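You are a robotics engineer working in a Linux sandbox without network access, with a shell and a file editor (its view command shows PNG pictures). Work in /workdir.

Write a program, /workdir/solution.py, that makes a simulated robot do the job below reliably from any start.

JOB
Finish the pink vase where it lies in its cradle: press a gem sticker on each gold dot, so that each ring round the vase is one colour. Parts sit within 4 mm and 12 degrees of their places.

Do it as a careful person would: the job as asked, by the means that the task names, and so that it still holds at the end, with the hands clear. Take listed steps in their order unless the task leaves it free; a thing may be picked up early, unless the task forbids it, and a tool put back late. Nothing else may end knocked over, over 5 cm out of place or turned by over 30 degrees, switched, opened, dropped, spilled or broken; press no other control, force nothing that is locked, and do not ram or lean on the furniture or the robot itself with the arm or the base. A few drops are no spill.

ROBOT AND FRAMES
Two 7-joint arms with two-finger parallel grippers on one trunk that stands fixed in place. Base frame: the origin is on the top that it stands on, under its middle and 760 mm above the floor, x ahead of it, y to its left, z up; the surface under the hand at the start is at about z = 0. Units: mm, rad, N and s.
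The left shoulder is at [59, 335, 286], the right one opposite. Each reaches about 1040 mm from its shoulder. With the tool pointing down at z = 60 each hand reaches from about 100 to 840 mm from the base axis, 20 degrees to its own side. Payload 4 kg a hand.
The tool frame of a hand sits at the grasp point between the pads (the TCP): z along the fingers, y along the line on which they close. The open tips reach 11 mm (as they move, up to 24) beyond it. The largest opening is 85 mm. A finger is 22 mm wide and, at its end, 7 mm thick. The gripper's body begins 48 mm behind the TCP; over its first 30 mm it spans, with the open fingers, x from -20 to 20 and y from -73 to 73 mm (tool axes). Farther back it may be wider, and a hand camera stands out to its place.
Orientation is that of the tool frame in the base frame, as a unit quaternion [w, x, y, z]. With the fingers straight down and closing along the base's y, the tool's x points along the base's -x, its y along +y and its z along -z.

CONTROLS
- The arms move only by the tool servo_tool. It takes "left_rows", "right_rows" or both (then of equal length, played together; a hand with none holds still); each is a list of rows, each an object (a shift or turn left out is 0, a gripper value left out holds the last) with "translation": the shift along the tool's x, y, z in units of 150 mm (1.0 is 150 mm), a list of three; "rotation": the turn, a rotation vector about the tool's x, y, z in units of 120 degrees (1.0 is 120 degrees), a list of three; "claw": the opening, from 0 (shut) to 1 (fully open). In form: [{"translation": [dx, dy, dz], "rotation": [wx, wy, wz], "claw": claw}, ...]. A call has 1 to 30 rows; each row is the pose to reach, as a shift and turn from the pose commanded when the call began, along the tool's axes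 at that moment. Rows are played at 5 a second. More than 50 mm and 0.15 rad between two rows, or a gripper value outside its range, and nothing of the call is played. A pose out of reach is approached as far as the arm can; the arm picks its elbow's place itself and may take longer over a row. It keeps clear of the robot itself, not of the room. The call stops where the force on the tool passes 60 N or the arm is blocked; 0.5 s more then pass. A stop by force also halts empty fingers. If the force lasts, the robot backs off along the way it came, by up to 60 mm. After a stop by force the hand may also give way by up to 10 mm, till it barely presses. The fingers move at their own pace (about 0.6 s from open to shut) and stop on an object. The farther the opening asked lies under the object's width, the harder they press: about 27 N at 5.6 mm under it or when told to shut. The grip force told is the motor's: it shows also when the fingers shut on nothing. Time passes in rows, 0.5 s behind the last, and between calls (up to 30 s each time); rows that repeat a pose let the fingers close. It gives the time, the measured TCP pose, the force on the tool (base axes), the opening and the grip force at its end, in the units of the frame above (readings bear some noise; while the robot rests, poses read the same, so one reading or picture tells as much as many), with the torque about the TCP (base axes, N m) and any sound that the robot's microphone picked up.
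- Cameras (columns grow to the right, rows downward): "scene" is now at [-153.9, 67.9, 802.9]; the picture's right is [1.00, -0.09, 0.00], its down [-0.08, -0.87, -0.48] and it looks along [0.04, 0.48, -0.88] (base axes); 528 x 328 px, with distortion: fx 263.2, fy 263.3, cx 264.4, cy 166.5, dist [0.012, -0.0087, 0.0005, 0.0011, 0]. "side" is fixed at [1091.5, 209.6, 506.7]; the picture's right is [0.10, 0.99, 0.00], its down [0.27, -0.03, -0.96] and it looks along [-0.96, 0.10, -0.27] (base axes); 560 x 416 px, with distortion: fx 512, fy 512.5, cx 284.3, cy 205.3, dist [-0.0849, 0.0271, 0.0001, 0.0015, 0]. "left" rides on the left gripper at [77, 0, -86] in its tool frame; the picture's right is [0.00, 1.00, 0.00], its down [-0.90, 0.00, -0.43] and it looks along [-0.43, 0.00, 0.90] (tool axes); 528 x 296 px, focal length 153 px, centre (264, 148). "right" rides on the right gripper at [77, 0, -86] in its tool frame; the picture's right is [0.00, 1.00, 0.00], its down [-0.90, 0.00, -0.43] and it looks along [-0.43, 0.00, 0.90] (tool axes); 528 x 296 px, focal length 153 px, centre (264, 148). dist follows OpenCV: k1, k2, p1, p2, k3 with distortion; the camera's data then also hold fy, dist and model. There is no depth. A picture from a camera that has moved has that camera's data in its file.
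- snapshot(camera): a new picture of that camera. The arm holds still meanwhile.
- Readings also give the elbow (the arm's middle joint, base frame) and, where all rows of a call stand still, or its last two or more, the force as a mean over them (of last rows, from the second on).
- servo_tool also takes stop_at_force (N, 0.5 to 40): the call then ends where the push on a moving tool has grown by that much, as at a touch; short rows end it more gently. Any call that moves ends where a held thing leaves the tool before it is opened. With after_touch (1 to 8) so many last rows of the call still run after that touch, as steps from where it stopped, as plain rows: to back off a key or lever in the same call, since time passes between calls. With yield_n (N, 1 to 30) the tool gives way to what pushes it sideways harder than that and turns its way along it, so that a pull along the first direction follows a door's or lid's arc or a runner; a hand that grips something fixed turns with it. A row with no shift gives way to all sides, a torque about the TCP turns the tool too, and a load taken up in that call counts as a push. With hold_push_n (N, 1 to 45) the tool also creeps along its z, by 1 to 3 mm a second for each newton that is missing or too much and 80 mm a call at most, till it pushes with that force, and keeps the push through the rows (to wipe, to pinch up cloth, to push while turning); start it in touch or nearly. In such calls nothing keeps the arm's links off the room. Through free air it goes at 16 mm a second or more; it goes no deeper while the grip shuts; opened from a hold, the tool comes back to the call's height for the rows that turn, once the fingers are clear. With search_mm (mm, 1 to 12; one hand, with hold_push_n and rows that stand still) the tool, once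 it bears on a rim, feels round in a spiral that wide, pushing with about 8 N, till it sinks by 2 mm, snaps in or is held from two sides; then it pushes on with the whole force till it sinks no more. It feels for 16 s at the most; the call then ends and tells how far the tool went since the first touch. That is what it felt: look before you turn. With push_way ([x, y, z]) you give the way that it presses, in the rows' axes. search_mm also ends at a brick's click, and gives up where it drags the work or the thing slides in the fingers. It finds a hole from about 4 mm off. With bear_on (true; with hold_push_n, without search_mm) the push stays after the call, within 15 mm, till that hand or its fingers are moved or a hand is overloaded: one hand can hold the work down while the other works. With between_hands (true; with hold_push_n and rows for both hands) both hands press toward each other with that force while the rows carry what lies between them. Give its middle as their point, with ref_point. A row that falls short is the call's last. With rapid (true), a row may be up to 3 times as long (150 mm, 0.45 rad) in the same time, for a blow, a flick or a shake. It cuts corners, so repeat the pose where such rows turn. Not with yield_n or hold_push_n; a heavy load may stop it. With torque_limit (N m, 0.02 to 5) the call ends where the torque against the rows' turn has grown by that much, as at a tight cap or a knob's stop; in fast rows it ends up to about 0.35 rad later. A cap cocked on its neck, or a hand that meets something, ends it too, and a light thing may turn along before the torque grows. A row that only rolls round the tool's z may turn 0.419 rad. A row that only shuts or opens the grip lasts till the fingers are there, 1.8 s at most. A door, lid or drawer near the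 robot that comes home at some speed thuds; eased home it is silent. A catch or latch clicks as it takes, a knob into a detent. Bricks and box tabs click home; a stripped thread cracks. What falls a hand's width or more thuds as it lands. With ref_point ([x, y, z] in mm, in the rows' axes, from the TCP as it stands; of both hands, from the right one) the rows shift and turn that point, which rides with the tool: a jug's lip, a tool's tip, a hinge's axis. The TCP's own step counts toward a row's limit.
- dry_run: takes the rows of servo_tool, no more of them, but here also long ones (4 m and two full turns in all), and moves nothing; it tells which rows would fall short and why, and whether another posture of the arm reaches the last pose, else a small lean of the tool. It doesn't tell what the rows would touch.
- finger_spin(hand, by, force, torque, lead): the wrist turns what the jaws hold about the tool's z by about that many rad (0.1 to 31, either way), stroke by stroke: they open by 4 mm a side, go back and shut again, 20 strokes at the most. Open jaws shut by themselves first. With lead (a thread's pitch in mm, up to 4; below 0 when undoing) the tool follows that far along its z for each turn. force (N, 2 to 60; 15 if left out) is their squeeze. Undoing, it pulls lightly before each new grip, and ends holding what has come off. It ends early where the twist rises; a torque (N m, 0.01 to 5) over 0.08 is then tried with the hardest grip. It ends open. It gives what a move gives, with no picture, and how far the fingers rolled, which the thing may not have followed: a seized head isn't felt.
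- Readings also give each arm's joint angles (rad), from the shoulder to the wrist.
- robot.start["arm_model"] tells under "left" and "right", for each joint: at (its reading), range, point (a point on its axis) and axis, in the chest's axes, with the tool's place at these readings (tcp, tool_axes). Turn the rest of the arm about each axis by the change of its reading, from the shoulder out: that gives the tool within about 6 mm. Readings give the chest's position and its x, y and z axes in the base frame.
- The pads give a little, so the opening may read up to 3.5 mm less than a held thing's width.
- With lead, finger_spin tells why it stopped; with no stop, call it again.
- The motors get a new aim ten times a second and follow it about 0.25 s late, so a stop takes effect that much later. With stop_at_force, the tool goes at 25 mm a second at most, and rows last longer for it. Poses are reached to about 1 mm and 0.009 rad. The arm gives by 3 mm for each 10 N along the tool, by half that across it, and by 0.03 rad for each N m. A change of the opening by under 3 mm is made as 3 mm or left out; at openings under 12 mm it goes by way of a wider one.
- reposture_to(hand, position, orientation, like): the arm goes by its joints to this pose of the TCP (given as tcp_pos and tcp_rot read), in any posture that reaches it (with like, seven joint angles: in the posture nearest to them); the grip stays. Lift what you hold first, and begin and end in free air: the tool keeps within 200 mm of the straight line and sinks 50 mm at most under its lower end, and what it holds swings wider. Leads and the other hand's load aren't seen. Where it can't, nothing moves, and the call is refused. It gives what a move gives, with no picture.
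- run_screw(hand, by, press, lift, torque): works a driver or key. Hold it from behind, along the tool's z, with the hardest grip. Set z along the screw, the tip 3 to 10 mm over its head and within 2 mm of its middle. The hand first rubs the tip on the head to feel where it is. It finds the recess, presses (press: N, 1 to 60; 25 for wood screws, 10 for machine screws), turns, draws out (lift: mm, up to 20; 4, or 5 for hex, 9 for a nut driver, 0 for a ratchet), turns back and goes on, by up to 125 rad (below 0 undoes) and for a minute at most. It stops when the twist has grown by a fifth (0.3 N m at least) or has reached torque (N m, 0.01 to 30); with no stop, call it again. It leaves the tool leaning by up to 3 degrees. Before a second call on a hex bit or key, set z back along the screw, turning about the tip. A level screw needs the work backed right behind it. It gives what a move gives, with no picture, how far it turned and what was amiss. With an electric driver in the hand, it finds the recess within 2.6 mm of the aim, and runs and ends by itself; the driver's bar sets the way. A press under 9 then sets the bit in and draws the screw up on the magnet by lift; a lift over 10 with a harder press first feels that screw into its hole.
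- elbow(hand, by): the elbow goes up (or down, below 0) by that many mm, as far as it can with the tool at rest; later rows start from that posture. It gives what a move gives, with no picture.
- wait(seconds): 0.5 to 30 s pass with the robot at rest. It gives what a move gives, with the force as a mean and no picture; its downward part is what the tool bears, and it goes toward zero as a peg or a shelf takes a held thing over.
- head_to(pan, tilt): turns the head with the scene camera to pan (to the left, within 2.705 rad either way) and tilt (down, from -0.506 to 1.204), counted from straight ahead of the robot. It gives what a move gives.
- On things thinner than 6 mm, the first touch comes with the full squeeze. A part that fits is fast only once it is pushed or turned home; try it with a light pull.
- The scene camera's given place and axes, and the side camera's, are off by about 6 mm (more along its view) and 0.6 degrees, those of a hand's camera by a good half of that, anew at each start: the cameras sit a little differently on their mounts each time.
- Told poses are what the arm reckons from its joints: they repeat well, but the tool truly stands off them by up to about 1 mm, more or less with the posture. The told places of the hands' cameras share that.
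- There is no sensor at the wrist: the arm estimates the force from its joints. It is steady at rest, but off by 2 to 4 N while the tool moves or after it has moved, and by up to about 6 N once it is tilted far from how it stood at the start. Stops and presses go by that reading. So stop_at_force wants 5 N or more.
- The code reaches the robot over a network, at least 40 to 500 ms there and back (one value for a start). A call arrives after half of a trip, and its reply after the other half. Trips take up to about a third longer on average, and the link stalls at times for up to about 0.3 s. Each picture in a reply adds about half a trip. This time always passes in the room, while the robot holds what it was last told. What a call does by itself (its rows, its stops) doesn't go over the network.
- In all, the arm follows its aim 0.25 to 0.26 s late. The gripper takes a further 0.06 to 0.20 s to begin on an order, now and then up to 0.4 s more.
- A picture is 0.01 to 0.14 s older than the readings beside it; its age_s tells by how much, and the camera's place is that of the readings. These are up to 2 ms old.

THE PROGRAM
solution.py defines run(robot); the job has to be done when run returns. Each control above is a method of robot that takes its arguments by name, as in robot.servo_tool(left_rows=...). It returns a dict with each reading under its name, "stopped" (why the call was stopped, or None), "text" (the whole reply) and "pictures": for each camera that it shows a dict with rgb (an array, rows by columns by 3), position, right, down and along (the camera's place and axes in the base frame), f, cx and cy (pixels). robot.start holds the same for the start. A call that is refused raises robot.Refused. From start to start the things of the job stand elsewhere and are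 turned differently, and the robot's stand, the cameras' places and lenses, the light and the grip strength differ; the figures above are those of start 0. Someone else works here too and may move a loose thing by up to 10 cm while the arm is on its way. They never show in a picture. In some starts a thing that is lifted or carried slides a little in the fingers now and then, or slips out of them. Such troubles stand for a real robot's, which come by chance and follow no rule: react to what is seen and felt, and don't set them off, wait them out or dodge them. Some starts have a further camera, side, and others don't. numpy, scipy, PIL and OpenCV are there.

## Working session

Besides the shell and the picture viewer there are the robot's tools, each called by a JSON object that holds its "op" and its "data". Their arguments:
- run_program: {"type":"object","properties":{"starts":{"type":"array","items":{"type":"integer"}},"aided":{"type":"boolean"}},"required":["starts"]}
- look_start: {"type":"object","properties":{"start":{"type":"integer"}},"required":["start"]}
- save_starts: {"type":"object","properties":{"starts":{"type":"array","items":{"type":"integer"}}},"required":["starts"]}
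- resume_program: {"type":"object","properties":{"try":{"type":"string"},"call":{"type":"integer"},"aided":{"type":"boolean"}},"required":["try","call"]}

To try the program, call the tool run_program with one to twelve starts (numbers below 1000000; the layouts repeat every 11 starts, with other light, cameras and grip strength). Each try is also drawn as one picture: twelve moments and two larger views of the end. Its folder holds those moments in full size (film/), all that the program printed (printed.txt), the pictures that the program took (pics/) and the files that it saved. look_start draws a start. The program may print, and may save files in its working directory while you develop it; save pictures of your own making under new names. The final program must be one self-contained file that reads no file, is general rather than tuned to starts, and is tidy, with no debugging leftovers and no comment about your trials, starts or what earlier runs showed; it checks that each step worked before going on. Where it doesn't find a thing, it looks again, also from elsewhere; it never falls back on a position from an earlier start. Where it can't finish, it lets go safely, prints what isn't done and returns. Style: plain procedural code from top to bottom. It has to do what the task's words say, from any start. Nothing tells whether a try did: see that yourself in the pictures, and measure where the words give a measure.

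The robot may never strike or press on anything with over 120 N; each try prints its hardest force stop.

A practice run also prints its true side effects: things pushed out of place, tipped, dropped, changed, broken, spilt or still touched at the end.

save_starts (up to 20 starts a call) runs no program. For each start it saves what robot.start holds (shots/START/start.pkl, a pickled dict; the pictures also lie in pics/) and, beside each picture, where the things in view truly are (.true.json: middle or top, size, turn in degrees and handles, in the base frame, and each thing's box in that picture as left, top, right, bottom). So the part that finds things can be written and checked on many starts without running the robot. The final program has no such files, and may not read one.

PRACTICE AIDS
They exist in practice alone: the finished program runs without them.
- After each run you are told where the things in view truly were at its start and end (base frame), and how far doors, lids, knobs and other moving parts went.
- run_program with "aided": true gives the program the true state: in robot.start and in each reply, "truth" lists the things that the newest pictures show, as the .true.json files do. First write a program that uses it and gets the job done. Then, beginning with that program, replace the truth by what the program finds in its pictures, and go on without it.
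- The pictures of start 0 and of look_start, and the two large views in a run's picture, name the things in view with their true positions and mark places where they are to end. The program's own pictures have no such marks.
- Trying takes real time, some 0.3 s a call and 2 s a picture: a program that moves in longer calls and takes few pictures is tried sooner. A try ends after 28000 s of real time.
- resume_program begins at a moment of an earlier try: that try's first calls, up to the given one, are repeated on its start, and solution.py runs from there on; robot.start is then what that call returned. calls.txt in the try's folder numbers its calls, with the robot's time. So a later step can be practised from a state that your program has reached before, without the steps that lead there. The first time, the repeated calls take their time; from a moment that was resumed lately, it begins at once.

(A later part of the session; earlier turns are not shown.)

{"op": "run_program", "data": {"starts": [200,201,202,203,204,205,206,207,208,209,210,211], "aided": false}}

```text
start 200: the program ran to its end; ended at 624 s after 450 calls; force stops 0; side effects: none; picture: runs/040_start200/film.png
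truly, at the start (base frame, mm): gem sticker middle [-9.0, 710.0, 14.0], turned -88.0 degrees; gem sticker middle [79.0, 197.0, 14.0], turned -85.0 degrees; gem sticker middle [-11.0, 760.0, 14.0], turned -88.0 degrees; gem sticker middle [83.0, 147.0, 14.0], turned -85.0 degrees; gem sticker middle [85.0, 714.0, 14.0], turned -88.0 degrees; gem sticker middle [125.0, 201.0, 14.0], turned -85.0 degrees; gem sticker middle [83.0, 763.0, 14.0], turned -88.0 degrees; gem sticker middle [32.0, 193.0, 14.0], turned -85.0 degrees; gem sticker middle [36.0, 144.0, 14.0], turned -85.0 degrees; gem sticker middle [36.0, 762.0, 14.0], turned -88.0 degrees; gem sticker middle [38.0, 712.0, 14.0], turned -88.0 degrees; medium vase middle [429.0, 388.0, 96.0], turned -90.0 degrees; table tripod middle [264.0, 84.0, 67.0], turned 8.0 degrees; tall vase middle [394.0, 297.0, 113.0], turned -90.0 degrees; tripod leg middle [336.0, 94.0, 26.0], turned to -0.0 degrees (shut 0.0, open 62.0); tripod leg middle [237.0, 18.0, 26.0], turned to -0.0 degrees (shut 0.0, open 62.0)
truly, at the end (base frame, mm): gem sticker middle [103.0, 575.0, 108.0], turned -101.0 degrees; gem sticker middle [103.0, 551.0, 108.0], turned 76.0 degrees; gem sticker middle [103.0, 482.0, 108.0], turned -104.0 degrees; gem sticker middle [67.0, 505.0, 108.0], turned 58.0 degrees; gem sticker middle [103.0, 528.0, 108.0], turned -80.0 degrees; gem sticker middle [103.0, 457.0, 108.0], turned 75.0 degrees; gem sticker middle [67.0, 576.0, 108.0], turned -83.0 degrees; gem sticker middle [102.0, 434.0, 108.0], turned 151.0 degrees; gem sticker middle [66.0, 551.0, 108.0], turned 47.0 degrees; gem sticker middle [66.0, 528.0, 108.0], turned -93.0 degrees; gem sticker middle [103.0, 506.0, 108.0], turned -90.0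 degrees; pink vase middle [85.0, 505.0, 60.0], turned -90.0 degrees; polishing cloth middle [278.0, 683.0, 1.0], its own corners [[171.0, 780.0, 1.0], [179.0, 582.0, 1.0], [378.0, 590.0, 1.0], [370.0, 787.0, 1.0]], 100% lying open; marbled cradle middle [85.0, 505.0, 22.0], turned -90.0 degrees; sticker tile middle [37.0, 737.0, 5.0], turned -88.0 degrees; medium vase middle [429.0, 388.0, 96.0], turned -90.0 degrees
truly, parts that move: tripod leg turns from 0 (shut) to 62 (open) degrees: -0 at the start, -0 to -0 on the way, -0 at the end; tripod leg turns from 0 (shut) to 62 (open) degrees: -0 at the start, -0 to -0 on the way, -0 at the end; loaded glue stick slides from 0 (shut) to 95 (open) mm: 0 at the start, 0 to 0 on the way, 0 at the end; tripod leg turns from 0 (shut) to 62 (open) degrees: -0 at the start, -0 to -0 on the way, -0 at the end; tripod leg turns from 0 (shut) to 62 (open) degrees: -0 at the start, -0 to -0 on the way, -0 at the end
Done: each gold dot has its gem.

start 201: the program ran to its end; ended at 659 s after 439 calls; force stops 0; side effects: none; picture: runs/040_start201/film.png
truly, at the start (base frame, mm): gem sticker middle [33.0, 725.0, 14.0], turned -99.0 degrees; gem sticker middle [48.0, 189.0, 14.0], turned -53.0 degrees; gem sticker middle [41.0, 774.0, 14.0], turned -99.0 degrees; gem sticker middle [78.0, 149.0, 14.0], turned -53.0 degrees; gem sticker middle [126.0, 710.0, 14.0], turned -99.0 degrees; gem sticker middle [85.0, 217.0, 14.0], turned -53.0 degrees; gem sticker middle [134.0, 759.0, 14.0], turned -99.0 degrees; gem sticker middle [10.0, 160.0, 14.0], turned -53.0 degrees; gem sticker middle [40.0, 120.0, 14.0], turned -53.0 degrees; gem sticker middle [88.0, 767.0, 14.0], turned -99.0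 degrees; gem sticker middle [80.0, 717.0, 14.0], turned -99.0 degrees; table tripod middle [264.0, 84.0, 67.0], turned 8.0 degrees; tripod leg middle [336.0, 94.0, 26.0], turned to -0.0 degrees (shut 0.0, open 62.0); pink vase middle [85.0, 505.0, 60.0], turned -90.0 degrees; tripod leg middle [237.0, 18.0, 26.0], turned to -0.0 degrees (shut 0.0, open 62.0); tall vase middle [394.0, 297.0, 113.0], turned -90.0 degrees
truly, at the end (base frame, mm): gem sticker middle [104.0, 576.0, 107.0], turned -105.0 degrees; gem sticker middle [104.0, 457.0, 108.0], turned 85.0 degrees; gem sticker middle [104.0, 480.0, 108.0], turned -103.0 degrees; gem sticker middle [103.0, 505.0, 108.0], turned 111.0 degrees; gem sticker middle [67.0, 528.0, 108.0], turned -88.0 degrees; gem sticker middle [67.0, 551.0, 108.0], turned 103.0 degrees; gem sticker middle [67.0, 576.0, 108.0], turned -87.0 degrees; gem sticker middle [103.0, 434.0, 108.0], turned -165.0 degrees; gem sticker middle [104.0, 552.0, 108.0], turned 49.0 degrees; gem sticker middle [104.0, 528.0, 108.0], turned -101.0 degrees; gem sticker middle [66.0, 504.0, 108.0], turned -104.0 degrees; pink vase middle [85.0, 505.0, 60.0], turned -90.0 degrees; polishing cloth middle [278.0, 683.0, 1.0], its own corners [[171.0, 780.0, 1.0], [179.0, 582.0, 1.0], [378.0, 590.0, 1.0], [370.0, 787.0, 1.0]], 100% lying open; marbled cradle middle [85.0, 505.0, 22.0], turned -90.0 degrees; sticker tile middle [84.0, 742.0, 5.0], turned -99.0 degrees; medium vase middle [429.0, 388.0, 96.0], turned -90.0 degrees
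truly, parts that move: tripod leg turns from 0 (shut) to 62 (open) degrees: -0 at the start, -0 to -0 on the way, -0 at the end; tripod leg turns from 0 (shut) to 62 (open) degrees: -0 at the start, -0 to -0 on the way, -0 at the end; tripod leg turns from 0 (shut) to 62 (open) degrees: -0 at the start, -0 to -0 on the way, -0 at the end; tripod leg turns from 0 (shut) to 62 (open) degrees: -0 at the start, -0 to -0 on the way, -0 at the end
Done: each gold dot has its gem.

start 202: the program ran to its end; ended at 757 s after 467 calls; force stops 0; side effects: none; picture: runs/040_start202/film.png
truly, at the start (base frame, mm): gem sticker middle [148.0, -706.0, 14.0], turned 86.0 degrees; gem sticker middle [64.0, -212.0, 14.0], turned 96.0 degrees; gem sticker middle [144.0, -755.0, 14.0], turned 86.0 degrees; gem sticker middle [59.0, -163.0, 14.0], turned 96.0 degrees; gem sticker middle [54.0, -699.0, 14.0], turned 86.0 degrees; gem sticker middle [17.0, -217.0, 14.0], turned 96.0 degrees; gem sticker middle [50.0, -748.0, 14.0], turned 86.0 degrees; gem sticker middle [111.0, -207.0, 14.0], turned 96.0 degrees; gem sticker middle [106.0, -158.0, 14.0], turned 96.0 degrees; gem sticker middle [97.0, -752.0, 14.0], turned 86.0 degrees; gem sticker middle [101.0, -702.0, 14.0], turned 86.0 degrees
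truly, at the end (base frame, mm): gem sticker middle [-4.0, -576.0, 108.0], turned 76.0 degrees; gem sticker middle [-3.0, -457.0, 108.0], turned -49.0 degrees; gem sticker middle [34.0, -528.0, 108.0], turned 77.0 degrees; gem sticker middle [33.0, -504.0, 108.0], turned -47.0 degrees; gem sticker middle [-3.0, -529.0, 108.0], turned 81.0 degrees; gem sticker middle [33.0, -551.0, 108.0], turned -132.0 degrees; gem sticker middle [33.0, -575.0, 108.0], turned 84.0 degrees; gem sticker middle [-4.0, -434.0, 107.0], turned -79.0 degrees; gem sticker middle [-3.0, -551.0, 108.0], turned -52.0 degrees; gem sticker middle [-3.0, -483.0, 108.0], turned 76.0 degrees; gem sticker middle [-3.0, -506.0, 108.0], turned 76.0 degrees; pink vase middle [15.0, -505.0, 60.0], turned 90.0 degrees; sticker tile middle [99.0, -727.0, 5.0], turned 86.0 degrees; marbled cradle middle [15.0, -505.0, 22.0], turned 90.0 degrees
truly, parts that move: tripod leg turns from 0 (shut) to 62 (open) degrees: -0 at the start, -0 to -0 on the way, -0 at the end; tripod leg turns from 0 (shut) to 62 (open) degrees: -0 at the start, -0 to -0 on the way, -0 at the end; tripod leg turns from 0 (shut) to 62 (open) degrees: -0 at the start, -0 to -0 on the way, -0 at the end; tripod leg turns from 0 (shut) to 62 (open) degrees: -0 at the start, -0 to -0 on the way, -0 at the end
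Done: each gold dot has its gem.

start 203: the program ran to its end; ended at 730 s after 476 calls; force stops 0; side effects: none; picture: runs/040_start203/film.png
truly, at the start (base frame, mm): gem sticker middle [147.0, -719.0, 14.0], turned 90.0 degrees; gem sticker middle [37.0, -212.0, 14.0], turned 69.0 degrees; gem sticker middle [147.0, -769.0, 14.0], turned 90.0 degrees; gem sticker middle [55.0, -166.0, 14.0], turned 69.0 degrees; gem sticker middle [53.0, -719.0, 14.0], turned 90.0 degrees; gem sticker middle [-6.0, -196.0, 14.0], turned 69.0 degrees; gem sticker middle [53.0, -769.0, 14.0], turned 90.0 degrees; gem sticker middle [81.0, -229.0, 14.0], turned 69.0 degrees; gem sticker middle [99.0, -182.0, 14.0], turned 69.0 degrees; gem sticker middle [100.0, -769.0, 14.0], turned 90.0 degrees; gem sticker middle [100.0, -719.0, 14.0], turned 90.0 degrees
truly, at the end (base frame, mm): gem sticker middle [-3.0, -435.0, 108.0], turned 76.0 degrees; gem sticker middle [33.0, -551.0, 108.0], turned -163.0 degrees; gem sticker middle [-3.0, -528.0, 108.0], turned 76.0 degrees; gem sticker middle [33.0, -503.0, 108.0], turned -73.0 degrees; gem sticker middle [33.0, -528.0, 108.0], turned 93.0 degrees; gem sticker middle [-4.0, -552.0, 108.0], turned -163.0 degrees; gem sticker middle [-4.0, -575.0, 107.0], turned 91.0 degrees; gem sticker middle [34.0, -575.0, 108.0], turned -76.0 degrees; gem sticker middle [-4.0, -458.0, 108.0], turned -104.0 degrees; gem sticker middle [-4.0, -481.0, 107.0], turned 82.0 degrees; gem sticker middle [-3.0, -506.0, 108.0], turned 82.0 degrees; pink vase middle [15.0, -505.0, 60.0], turned 90.0 degrees; sticker tile middle [99.0, -744.0, 5.0], turned 90.0 degrees; marbled cradle middle [15.0, -505.0, 22.0],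 turned 90.0 degrees
truly, parts that move: tripod leg turns from 0 (shut) to 62 (open) degrees: -0 at the start, -0 to -0 on the way, -0 at the end; tripod leg turns from 0 (shut) to 62 (open) degrees: -0 at the start, -0 to -0 on the way, -0 at the end; tripod leg turns from 0 (shut) to 62 (open) degrees: -0 at the start, -0 to -0 on the way, -0 at the end; tripod leg turns from 0 (shut) to 62 (open) degrees: -0 at the start, -0 to -0 on the way, -0 at the end
Done: each gold dot has its gem.

start 204: the program ran to its end; ended at 648 s after 431 calls; force stops 0; side effects: none; picture: runs/040_start204/film.png
truly, at the start (base frame, mm): gem sticker middle [20.0, 706.0, 14.0], turned -94.0 degrees; gem sticker middle [96.0, 220.0, 14.0], turned -102.0 degrees; gem sticker middle [23.0, 756.0, 14.0], turned -94.0 degrees; gem sticker middle [85.0, 171.0, 14.0], turned -102.0 degrees; gem sticker middle [113.0, 700.0, 14.0], turned -94.0 degrees; gem sticker middle [142.0, 210.0, 14.0], turned -102.0 degrees; gem sticker middle [117.0, 750.0, 14.0], turned -94.0 degrees; gem sticker middle [50.0, 230.0, 14.0], turned -102.0 degrees; gem sticker middle [39.0, 181.0, 14.0], turned -102.0 degrees; gem sticker middle [70.0, 753.0, 14.0], turned -94.0 degrees; gem sticker middle [66.0, 703.0, 14.0], turned -94.0 degrees; table tripod middle [264.0, 84.0, 67.0], turned 8.0 degrees; tripod leg middle [336.0, 94.0, 26.0], turned to -0.0 degrees (shut 0.0, open 62.0); tripod leg middle [237.0, 18.0, 26.0], turned to -0.0 degrees (shut 0.0, open 62.0); tripod leg middle [221.0, 141.0, 26.0], turned to -0.0 degrees (shut 0.0, open 62.0); tall vase middle [394.0, 297.0, 113.0], turned -90.0 degrees
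truly, at the end (base frame, mm): gem sticker middle [103.0, 435.0, 108.0], turned -104.0 degrees; gem sticker middle [103.0, 552.0, 108.0], turned 58.0 degrees; gem sticker middle [103.0, 529.0, 108.0], turned -104.0 degrees; gem sticker middle [67.0, 504.0, 108.0], turned 51.0 degrees; gem sticker middle [67.0, 528.0, 108.0], turned -83.0 degrees; gem sticker middle [103.0, 459.0, 108.0], turned 47.0 degrees; gem sticker middle [67.0, 576.0, 108.0], turned -86.0 degrees; gem sticker middle [103.0, 574.0, 108.0], turned 47.0 degrees; gem sticker middle [67.0, 551.0, 108.0], turned 120.0 degrees; gem sticker middle [103.0, 481.0, 108.0], turned -95.0 degrees; gem sticker middle [103.0, 506.0, 108.0], turned -95.0 degrees; pink vase middle [85.0, 505.0, 60.0], turned -90.0 degrees; polishing cloth middle [278.0, 683.0, 1.0], its own corners [[171.0, 780.0, 1.0], [179.0, 582.0, 1.0], [378.0, 590.0, 1.0], [370.0, 787.0, 1.0]], 100% lying open; marbled cradle middle [85.0, 505.0, 22.0], turned -90.0 degrees; sticker tile middle [68.0, 728.0, 5.0], turned -94.0 degrees; medium vase middle [429.0, 388.0, 96.0], turned -90.0 degrees
truly, parts that move: tripod leg turns from 0 (shut) to 62 (open) degrees: -0 at the start, -0 to -0 on the way, -0 at the end; tripod leg turns from 0 (shut) to 62 (open) degrees: -0 at the start, -0 to -0 on the way, -0 at the end; tripod leg turns from 0 (shut) to 62 (open) degrees: -0 at the start, -0 to -0 on the way, -0 at the end; loaded glue stick slides from 0 (shut) to 95 (open) mm: 0 at the start, 0 to 0 on the way, 0 at the end; tripod leg turns from 0 (shut) to 62 (open) degrees: -0 at the start, -0 to -0 on the way, -0 at the end
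Done: each gold dot has its gem.

start 205: the program ran to its end; ended at 662 s after 442 calls; force stops 0; side effects: none; picture: runs/040_start205/film.png
truly, at the start (base frame, mm): gem sticker middle [29.0, 708.0, 14.0], turned -96.0 degrees; gem sticker middle [46.0, 238.0, 14.0], turned -87.0 degrees; gem sticker middle [35.0, 757.0, 14.0], turned -96.0 degrees; gem sticker middle [48.0, 188.0, 14.0], turned -87.0 degrees; gem sticker middle [123.0, 697.0, 14.0], turned -96.0 degrees; gem sticker middle [93.0, 240.0, 14.0], turned -87.0 degrees; gem sticker middle [128.0, 747.0, 14.0], turned -96.0 degrees; gem sticker middle [-1.0, 235.0, 14.0], turned -87.0 degrees; gem sticker middle [1.0, 185.0, 14.0], turned -87.0 degrees; gem sticker middle [82.0, 752.0, 14.0], turned -96.0 degrees; gem sticker middle [76.0, 703.0, 14.0], turned -96.0 degrees; medium vase middle [429.0, 388.0, 96.0], turned -90.0 degrees; tall vase middle [394.0, 297.0, 113.0], turned -90.0 degrees; table tripod middle [264.0, 84.0, 67.0], turned 8.0 degrees; tripod leg middle [336.0, 94.0, 26.0], turned to -0.0 degrees (shut 0.0, open 62.0); tripod leg middle [237.0, 18.0, 26.0], turned to -0.0 degrees (shut 0.0, open 62.0)
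truly, at the end (base frame, mm): gem sticker middle [104.0, 575.0, 108.0], turned -104.0 degrees; gem sticker middle [103.0, 552.0, 108.0], turned 139.0 degrees; gem sticker middle [103.0, 482.0, 108.0], turned -105.0 degrees; gem sticker middle [103.0, 506.0, 108.0], turned 47.0 degrees; gem sticker middle [103.0, 528.0, 108.0], turned -85.0 degrees; gem sticker middle [103.0, 457.0, 108.0], turned 76.0 degrees; gem sticker middle [103.0, 435.0, 108.0], turned -77.0 degrees; gem sticker middle [67.0, 574.0, 108.0], turned 132.0 degrees; gem sticker middle [67.0, 552.0, 108.0], turned 139.0 degrees; gem sticker middle [67.0, 528.0, 108.0], turned -96.0 degrees; gem sticker middle [67.0, 505.0, 108.0], turned -98.0 degrees; pink vase middle [85.0, 505.0, 60.0], turned -90.0 degrees; polishing cloth middle [278.0, 683.0, 1.0], its own corners [[171.0, 780.0, 1.0], [179.0, 582.0, 1.0], [378.0, 590.0, 1.0], [370.0, 787.0, 1.0]], 100% lying open; marbled cradle middle [85.0, 505.0, 22.0], turned -90.0 degrees; sticker tile middle [79.0, 727.0, 5.0], turned -97.0 degrees; medium vase middle [429.0, 388.0, 96.0], turned -90.0 degrees
truly, parts that move: tripod leg turns from 0 (shut) to 62 (open) degrees: -0 at the start, -0 to -0 on the way, -0 at the end; tripod leg turns from 0 (shut) to 62 (open) degrees: -0 at the start, -0 to -0 on the way, -0 at the end; loaded glue stick slides from 0 (shut) to 95 (open) mm: 0 at the start, 0 to 0 on the way, 0 at the end; tripod leg turns from 0 (shut) to 62 (open) degrees: -0 at the start, -0 to -0 on the way, -0 at the end; wire stand turns from 0 (shut) to 100 (open) degrees: -0 at the start, -0 to -0 on the way, -0 at the end; tripod leg turns from 0 (shut) to 62 (open) degrees: -0 at the start, -0 to -0 on the way, -0 at the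 end
Done: each gold dot has its gem.

start 206: the program ran to its end; ended at 742 s after 444 calls; force stops 0; side effects: none; picture: runs/040_start206/film.png
truly, at the start (base frame, mm): gem sticker middle [101.0, -705.0, 14.0], turned 89.0 degrees; gem sticker middle [55.0, -197.0, 14.0], turned 71.0 degrees; gem sticker middle [100.0, -755.0, 14.0], turned 89.0 degrees; gem sticker middle [71.0, -150.0, 14.0], turned 71.0 degrees; gem sticker middle [7.0, -703.0, 14.0], turned 89.0 degrees; gem sticker middle [10.0, -181.0, 14.0], turned 71.0 degrees; gem sticker middle [6.0, -753.0, 14.0], turned 89.0 degrees; gem sticker middle [99.0, -212.0, 14.0], turned 71.0 degrees; gem sticker middle [115.0, -165.0, 14.0], turned 71.0 degrees; gem sticker middle [53.0, -754.0, 14.0], turned 89.0 degrees; gem sticker middle [54.0, -704.0, 14.0], turned 89.0 degrees
truly, at the end (base frame, mm): gem sticker middle [-3.0, -436.0, 108.0], turned 75.0 degrees; gem sticker middle [-3.0, -457.0, 108.0], turned -72.0 degrees; gem sticker middle [33.0, -528.0, 108.0], turned 80.0 degrees; gem sticker middle [-3.0, -505.0, 108.0], turned -61.0 degrees; gem sticker middle [-3.0, -481.0, 108.0], turned 103.0 degrees; gem sticker middle [33.0, -552.0, 108.0], turned -165.0 degrees; gem sticker middle [34.0, -577.0, 108.0], turned 98.0 degrees; gem sticker middle [-3.0, -576.0, 108.0], turned -94.0 degrees; gem sticker middle [-3.0, -552.0, 108.0], turned -91.0 degrees; gem sticker middle [-3.0, -529.0, 108.0], turned 91.0 degrees; gem sticker middle [33.0, -504.0, 108.0], turned 84.0 degrees; pink vase middle [15.0, -505.0, 60.0], turned 90.0 degrees; sticker tile middle [54.0, -729.0, 5.0], turned 89.0 degrees; marbled cradle middle [15.0, -505.0, 22.0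], turned 90.0 degrees
truly, parts that move: tripod leg turns from 0 (shut) to 62 (open) degrees: -0 at the start, -0 to -0 on the way, -0 at the end; tripod leg turns from 0 (shut) to 62 (open) degrees: -0 at the start, -0 to -0 on the way, -0 at the end; tripod leg turns from 0 (shut) to 62 (open) degrees: -0 at the start, -0 to -0 on the way, -0 at the end; tripod leg turns from 0 (shut) to 62 (open) degrees: -0 at the start, -0 to -0 on the way, -0 at the end
Done: each gold dot has its gem.

start 207: the program ran to its end; ended at 827 s after 532 calls; force stops 0; side effects: none; picture: runs/040_start207/film.png
truly, at the start (base frame, mm): gem sticker middle [123.0, -721.0, 14.0], turned 90.0 degrees; gem sticker middle [67.0, -196.0, 14.0], turned 61.0 degrees; gem sticker middle [124.0, -771.0, 14.0], turned 90.0 degrees; gem sticker middle [92.0, -153.0, 14.0], turned 61.0 degrees; gem sticker middle [29.0, -721.0, 14.0], turned 90.0 degrees; gem sticker middle [26.0, -173.0, 14.0], turned 61.0 degrees; gem sticker middle [30.0, -771.0, 14.0], turned 90.0 degrees; gem sticker middle [108.0, -219.0, 14.0], turned 61.0 degrees; gem sticker middle [133.0, -176.0, 14.0], turned 61.0 degrees; gem sticker middle [77.0, -771.0, 14.0], turned 90.0 degrees; gem sticker middle [76.0, -721.0, 14.0], turned 90.0 degrees
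truly, at the end (base frame, mm): gem sticker middle [-3.0, -435.0, 108.0], turned 76.0 degrees; gem sticker middle [33.0, -551.0, 108.0], turned -76.0 degrees; gem sticker middle [-3.0, -528.0, 108.0], turned 77.0 degrees; gem sticker middle [33.0, -505.0, 108.0], turned -76.0 degrees; gem sticker middle [33.0, -529.0, 108.0], turned 104.0 degrees; gem sticker middle [-3.0, -552.0, 108.0], turned 164.0 degrees; gem sticker middle [-3.0, -575.0, 108.0], turned 104.0 degrees; gem sticker middle [33.0, -575.0, 108.0], turned -103.0 degrees; gem sticker middle [-3.0, -459.0, 108.0], turned -105.0 degrees; gem sticker middle [-3.0, -481.0, 108.0], turned 86.0 degrees; gem sticker middle [-3.0, -505.0, 108.0], turned 85.0 degrees; pink vase middle [15.0, -505.0, 60.0], turned 90.0 degrees; sticker tile middle [77.0, -746.0, 5.0], turned 90.0 degrees; marbled cradle middle [15.0, -505.0, 22.0], turned 90.0 degrees
truly, parts that move: tripod leg turns from 0 (shut) to 62 (open) degrees: -0 at the start, -0 to -0 on the way, -0 at the end; tripod leg turns from 0 (shut) to 62 (open) degrees: -0 at the start, -0 to -0 on the way, -0 at the end; tripod leg turns from 0 (shut) to 62 (open) degrees: -0 at the start, -0 to -0 on the way, -0 at the end; tripod leg turns from 0 (shut) to 62 (open) degrees: -0 at the start, -0 to -0 on the way, -0 at the end
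Done: each gold dot has its gem.

start 208: the program ran to its end; ended at 819 s after 441 calls; force stops 0; side effects: none; picture: runs/040_start208/film.png
truly, at the start (base frame, mm): gem sticker middle [-14.0, 719.0, 14.0], turned -99.0 degrees; gem sticker middle [112.0, 212.0, 14.0], turned -121.0 degrees; gem sticker middle [-6.0, 769.0, 14.0], turned -99.0 degrees; gem sticker middle [86.0, 170.0, 14.0], turned -121.0 degrees; gem sticker middle [79.0, 705.0, 14.0], turned -99.0 degrees; gem sticker middle [152.0, 188.0, 14.0], turned -121.0 degrees; gem sticker middle [87.0, 754.0, 14.0], turned -99.0 degrees; gem sticker middle [72.0, 237.0, 14.0], turned -121.0 degrees; gem sticker middle [46.0, 194.0, 14.0], turned -121.0 degrees; gem sticker middle [41.0, 761.0, 14.0], turned -99.0 degrees; gem sticker middle [33.0, 712.0, 14.0], turned -99.0 degrees; medium vase middle [429.0, 388.0, 96.0], turned -90.0 degrees; table tripod middle [264.0, 84.0, 67.0], turned 8.0 degrees; tall vase middle [394.0, 297.0, 113.0], turned -90.0 degrees; tripod leg middle [336.0, 94.0, 26.0], turned to -0.0 degrees (shut 0.0, open 62.0); tripod leg middle [237.0, 18.0, 26.0], turned to -0.0 degrees (shut 0.0, open 62.0)
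truly, at the end (base frame, mm): gem sticker middle [67.0, 576.0, 108.0], turned -103.0 degrees; gem sticker middle [67.0, 552.0, 108.0], turned 40.0 degrees; gem sticker middle [103.0, 481.0, 108.0], turned -104.0 degrees; gem sticker middle [67.0, 506.0, 108.0], turned 42.0 degrees; gem sticker middle [103.0, 529.0, 108.0], turned -102.0 degrees; gem sticker middle [104.0, 552.0, 108.0], turned 23.0 degrees; gem sticker middle [103.0, 435.0, 108.0], turned -102.0 degrees; gem sticker middle [103.0, 575.0, 108.0], turned 44.0 degrees; gem sticker middle [103.0, 458.0, 108.0], turned 16.0 degrees; gem sticker middle [67.0, 527.0, 108.0], turned -105.0 degrees; gem sticker middle [102.0, 505.0, 108.0], turned -104.0 degrees; pink vase middle [85.0, 505.0, 60.0], turned -90.0 degrees; polishing cloth middle [278.0, 683.0, 1.0], its own corners [[171.0, 780.0, 1.0], [179.0, 582.0, 1.0], [378.0, 590.0, 1.0], [370.0, 787.0, 1.0]], 100% lying open; marbled cradle middle [85.0, 505.0, 22.0], turned -90.0 degrees; sticker tile middle [36.0, 737.0, 5.0], turned -99.0 degrees; medium vase middle [429.0, 388.0, 96.0], turned -90.0 degrees
truly, parts that move: tripod leg turns from 0 (shut) to 62 (open) degrees: -0 at the start, -0 to -0 on the way, -0 at the end; tripod leg turns from 0 (shut) to 62 (open) degrees: -0 at the start, -0 to -0 on the way, -0 at the end; tripod leg turns from 0 (shut) to 62 (open) degrees: -0 at the start, -0 to -0 on the way, -0 at the end; loaded glue stick slides from 0 (shut) to 95 (open) mm: 0 at the start, 0 to 0 on the way, 0 at the end; tripod leg turns from 0 (shut) to 62 (open) degrees: -0 at the start, -0 to -0 on the way, -0 at the end
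Done: each gold dot has its gem.

start 209: the program ran to its end; ended at 806 s after 439 calls; force stops 0; side effects: none; picture: runs/040_start209/film.png
truly, at the start (base frame, mm): gem sticker middle [5.0, 717.0, 14.0], turned -98.0 degrees; gem sticker middle [54.0, 210.0, 14.0], turned -65.0 degrees; gem sticker middle [12.0, 766.0, 14.0], turned -98.0 degrees; gem sticker middle [75.0, 164.0, 14.0], turned -65.0 degrees; gem sticker middle [98.0, 704.0, 14.0], turned -98.0 degrees; gem sticker middle [97.0, 229.0, 14.0], turned -65.0 degrees; gem sticker middle [105.0, 754.0, 14.0], turned -98.0 degrees; gem sticker middle [11.0, 190.0, 14.0], turned -65.0 degrees; gem sticker middle [32.0, 144.0, 14.0], turned -65.0 degrees; gem sticker middle [58.0, 760.0, 14.0], turned -98.0 degrees; gem sticker middle [52.0, 710.0, 14.0], turned -98.0 degrees; table tripod middle [264.0, 84.0, 67.0], turned 8.0 degrees; tripod leg middle [336.0, 94.0, 26.0], turned to -0.0 degrees (shut 0.0, open 62.0); medium vase middle [429.0, 388.0, 96.0], turned -90.0 degrees; tripod leg middle [237.0, 18.0, 26.0], turned to -0.0 degrees (shut 0.0, open 62.0); tall vase middle [394.0, 297.0, 113.0], turned -90.0 degrees
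truly, at the end (base frame, mm): gem sticker middle [67.0, 575.0, 108.0], turned -103.0 degrees; gem sticker middle [104.0, 551.0, 108.0], turned 76.0 degrees; gem sticker middle [104.0, 527.0, 108.0], turned -103.0 degrees; gem sticker middle [67.0, 505.0, 108.0], turned 76.0 degrees; gem sticker middle [67.0, 528.0, 108.0], turned -91.0 degrees; gem sticker middle [104.0, 456.0, 108.0], turned 99.0 degrees; gem sticker middle [104.0, 434.0, 108.0], turned -94.0 degrees; gem sticker middle [103.0, 575.0, 108.0], turned 177.0 degrees; gem sticker middle [67.0, 552.0, 108.0], turned 70.0 degrees; gem sticker middle [104.0, 481.0, 108.0], turned -104.0 degrees; gem sticker middle [104.0, 505.0, 108.0], turned -104.0 degrees; pink vase middle [85.0, 505.0, 60.0], turned -90.0 degrees; polishing cloth middle [278.0, 683.0, 1.0], its own corners [[171.0, 780.0, 1.0], [179.0, 582.0, 1.0], [378.0, 590.0, 1.0], [370.0, 787.0, 1.0]], 100% lying open; marbled cradle middle [85.0, 505.0, 22.0], turned -90.0 degrees; sticker tile middle [56.0, 735.0, 5.0], turned -98.0 degrees; medium vase middle [429.0, 388.0, 96.0], turned -90.0 degrees
truly, parts that move: tripod leg turns from 0 (shut) to 62 (open) degrees: -0 at the start, -0 to -0 on the way, -0 at the end; tripod leg turns from 0 (shut) to 62 (open) degrees: -0 at the start, -0 to -0 on the way, -0 at the end; loaded glue stick slides from 0 (shut) to 95 (open) mm: 0 at the start, 0 to 0 on the way, 0 at the end; tripod leg turns from 0 (shut) to 62 (open) degrees: -0 at the start, -0 to -0 on the way, -0 at the end; tripod leg turns from 0 (shut) to 62 (open) degrees: -0 at the start, -0 to -0 on the way, -0 at the end
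Done: each gold dot has its gem.

start 210: the program ran to its end; ended at 699 s after 475 calls; force stops 0; side effects: none; picture: runs/040_start210/film.png
truly, at the start (base frame, mm): gem sticker middle [134.0, -706.0, 14.0], turned 85.0 degrees; gem sticker middle [62.0, -189.0, 14.0], turned 124.0 degrees; gem sticker middle [130.0, -756.0, 14.0], turned 85.0 degrees; gem sticker middle [34.0, -147.0, 14.0], turned 124.0 degrees; gem sticker middle [40.0, -698.0, 14.0], turned 85.0 degrees; gem sticker middle [22.0, -215.0, 14.0], turned 124.0 degrees; gem sticker middle [36.0, -748.0, 14.0], turned 85.0 degrees; gem sticker middle [101.0, -163.0, 14.0], turned 124.0 degrees; gem sticker middle [73.0, -121.0, 14.0], turned 124.0 degrees; gem sticker middle [83.0, -752.0, 14.0], turned 85.0 degrees; gem sticker middle [87.0, -702.0, 14.0], turned 85.0 degrees
truly, at the end (base frame, mm): gem sticker middle [34.0, -576.0, 108.0], turned 76.0 degrees; gem sticker middle [-3.0, -458.0, 108.0], turned -25.0 degrees; gem sticker middle [-3.0, -481.0, 108.0], turned 75.0 degrees; gem sticker middle [34.0, -505.0, 108.0], turned -8.0 degrees; gem sticker middle [34.0, -528.0, 108.0], turned 63.0 degrees; gem sticker middle [-3.0, -552.0, 108.0], turned -104.0 degrees; gem sticker middle [-3.0, -577.0, 108.0], turned 85.0 degrees; gem sticker middle [-3.0, -435.0, 108.0], turned -29.0 degrees; gem sticker middle [34.0, -551.0, 108.0], turned -16.0 degrees; gem sticker middle [-3.0, -528.0, 108.0], turned 76.0 degrees; gem sticker middle [-3.0, -506.0, 108.0], turned 75.0 degrees; pink vase middle [15.0, -505.0, 60.0], turned 90.0 degrees; sticker tile middle [86.0, -727.0, 5.0], turned 85.0 degrees; marbled cradle middle [15.0, -505.0, 22.0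], turned 90.0 degrees
truly, parts that move: tripod leg turns from 0 (shut) to 62 (open) degrees: -0 at the start, -0 to -0 on the way, -0 at the end; tripod leg turns from 0 (shut) to 62 (open) degrees: -0 at the start, -0 to -0 on the way, -0 at the end; tripod leg turns from 0 (shut) to 62 (open) degrees: -0 at the start, -0 to -0 on the way, -0 at the end; tripod leg turns from 0 (shut) to 62 (open) degrees: -0 at the start, -0 to -0 on the way, -0 at the end
Done: each gold dot has its gem.

start 211: the program ran to its end; ended at 668 s after 455 calls; force stops 0; side effects: none; picture: runs/040_start211/film.png
truly, at the start (base frame, mm): gem sticker middle [-9.0, 710.0, 14.0], turned -88.0 degrees; gem sticker middle [79.0, 197.0, 14.0], turned -85.0 degrees; gem sticker middle [-11.0, 760.0, 14.0], turned -88.0 degrees; gem sticker middle [83.0, 147.0, 14.0], turned -85.0 degrees; gem sticker middle [85.0, 714.0, 14.0], turned -88.0 degrees; gem sticker middle [125.0, 201.0, 14.0], turned -85.0 degrees; gem sticker middle [83.0, 763.0, 14.0], turned -88.0 degrees; gem sticker middle [32.0, 193.0, 14.0], turned -85.0 degrees; gem sticker middle [36.0, 144.0, 14.0], turned -85.0 degrees; gem sticker middle [36.0, 762.0, 14.0], turned -88.0 degrees; gem sticker middle [38.0, 712.0, 14.0], turned -88.0 degrees; medium vase middle [429.0, 388.0, 96.0], turned -90.0 degrees; table tripod middle [264.0, 84.0, 67.0], turned 8.0 degrees; tall vase middle [394.0, 297.0, 113.0], turned -90.0 degrees; loaded glue stick middle [728.0, 385.0, 207.0], slid to 0.0 (shut 0.0, open 95.0); tripod leg middle [336.0, 94.0, 26.0], turned to -0.0 degrees (shut 0.0, open 62.0)
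truly, at the end (base frame, mm): gem sticker middle [67.0, 575.0, 108.0], turned -103.0 degrees; gem sticker middle [104.0, 457.0, 108.0], turned 75.0 degrees; gem sticker middle [104.0, 482.0, 108.0], turned -104.0 degrees; gem sticker middle [67.0, 505.0, 108.0], turned 47.0 degrees; gem sticker middle [67.0, 528.0, 108.0], turned -76.0 degrees; gem sticker middle [104.0, 550.0, 108.0], turned 73.0 degrees; gem sticker middle [104.0, 575.0, 108.0], turned -81.0 degrees; gem sticker middle [103.0, 434.0, 108.0], turned 146.0 degrees; gem sticker middle [67.0, 551.0, 108.0], turned 47.0 degrees; gem sticker middle [104.0, 529.0, 107.0], turned -92.0 degrees; gem sticker middle [104.0, 504.0, 108.0], turned -104.0 degrees; pink vase middle [85.0, 505.0, 60.0], turned -90.0 degrees; polishing cloth middle [278.0, 683.0, 1.0], its own corners [[171.0, 780.0, 1.0], [179.0, 582.0, 1.0], [378.0, 590.0, 1.0], [370.0, 787.0, 1.0]], 100% lying open; marbled cradle middle [85.0, 505.0, 22.0], turned -90.0 degrees; sticker tile middle [38.0, 737.0, 5.0], turned -88.0 degrees; medium vase middle [429.0, 388.0, 96.0], turned -90.0 degrees
truly, parts that move: loaded glue stick slides from 0 (shut) to 95 (open) mm: 0 at the start, 0 to 0 on the way, 0 at the end; tripod leg turns from 0 (shut) to 62 (open) degrees: -0 at the start, -0 to -0 on the way, -0 at the end; glue gun trigger turns from 0 (shut) to 20 (open) degrees: -0 at the start, -0 to -0 on the way, -0 at the end; tripod leg turns from 0 (shut) to 62 (open) degrees: -0 at the start, -0 to -0 on the way, -0 at the end; tripod leg turns from 0 (shut) to 62 (open) degrees: -0 at the start, -0 to -0 on the way, -0 at the end; tripod leg turns from 0 (shut) to 62 (open) degrees: -0 at the start, -0 to -0 on the way, -0 at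 the end
Done: each gold dot has its gem.
```

```bash
cd /workdir; cp solution.py dev/final_v7.py; python - <<'E'
import glob,cv2,numpy as np
ims=[]
for s in range(200,212):
    fs=sorted(f for f in glob.glob(f'runs/040_start{s}/pics/*.png') if 'scene' not in f and 'side' not in f)
    im=cv2.imread(fs[-6])[20:200,184:344]
    im=cv2.resize(im,None,fx=1.7,fy=1.7,interpolation=cv2.INTER_CUBIC); cv2.putText(im,str(s),(3,16),0,.6,(0,255,255),2); ims.append(im)
cv2.imwrite('dev/z.png',np.vstack([np.hstack(ims[:6]),np.hstack(ims[6:])]))
E
ls runs/040_start200/pics | tail -14
```

```text
478_left.json
478_left.png
480_left.json
480_left.png
483_left.json
483_left.png
485_left.json
485_left.png
487_left.json
487_left.png
489_left.json
489_left.png
491_left.json
491_left.png
```

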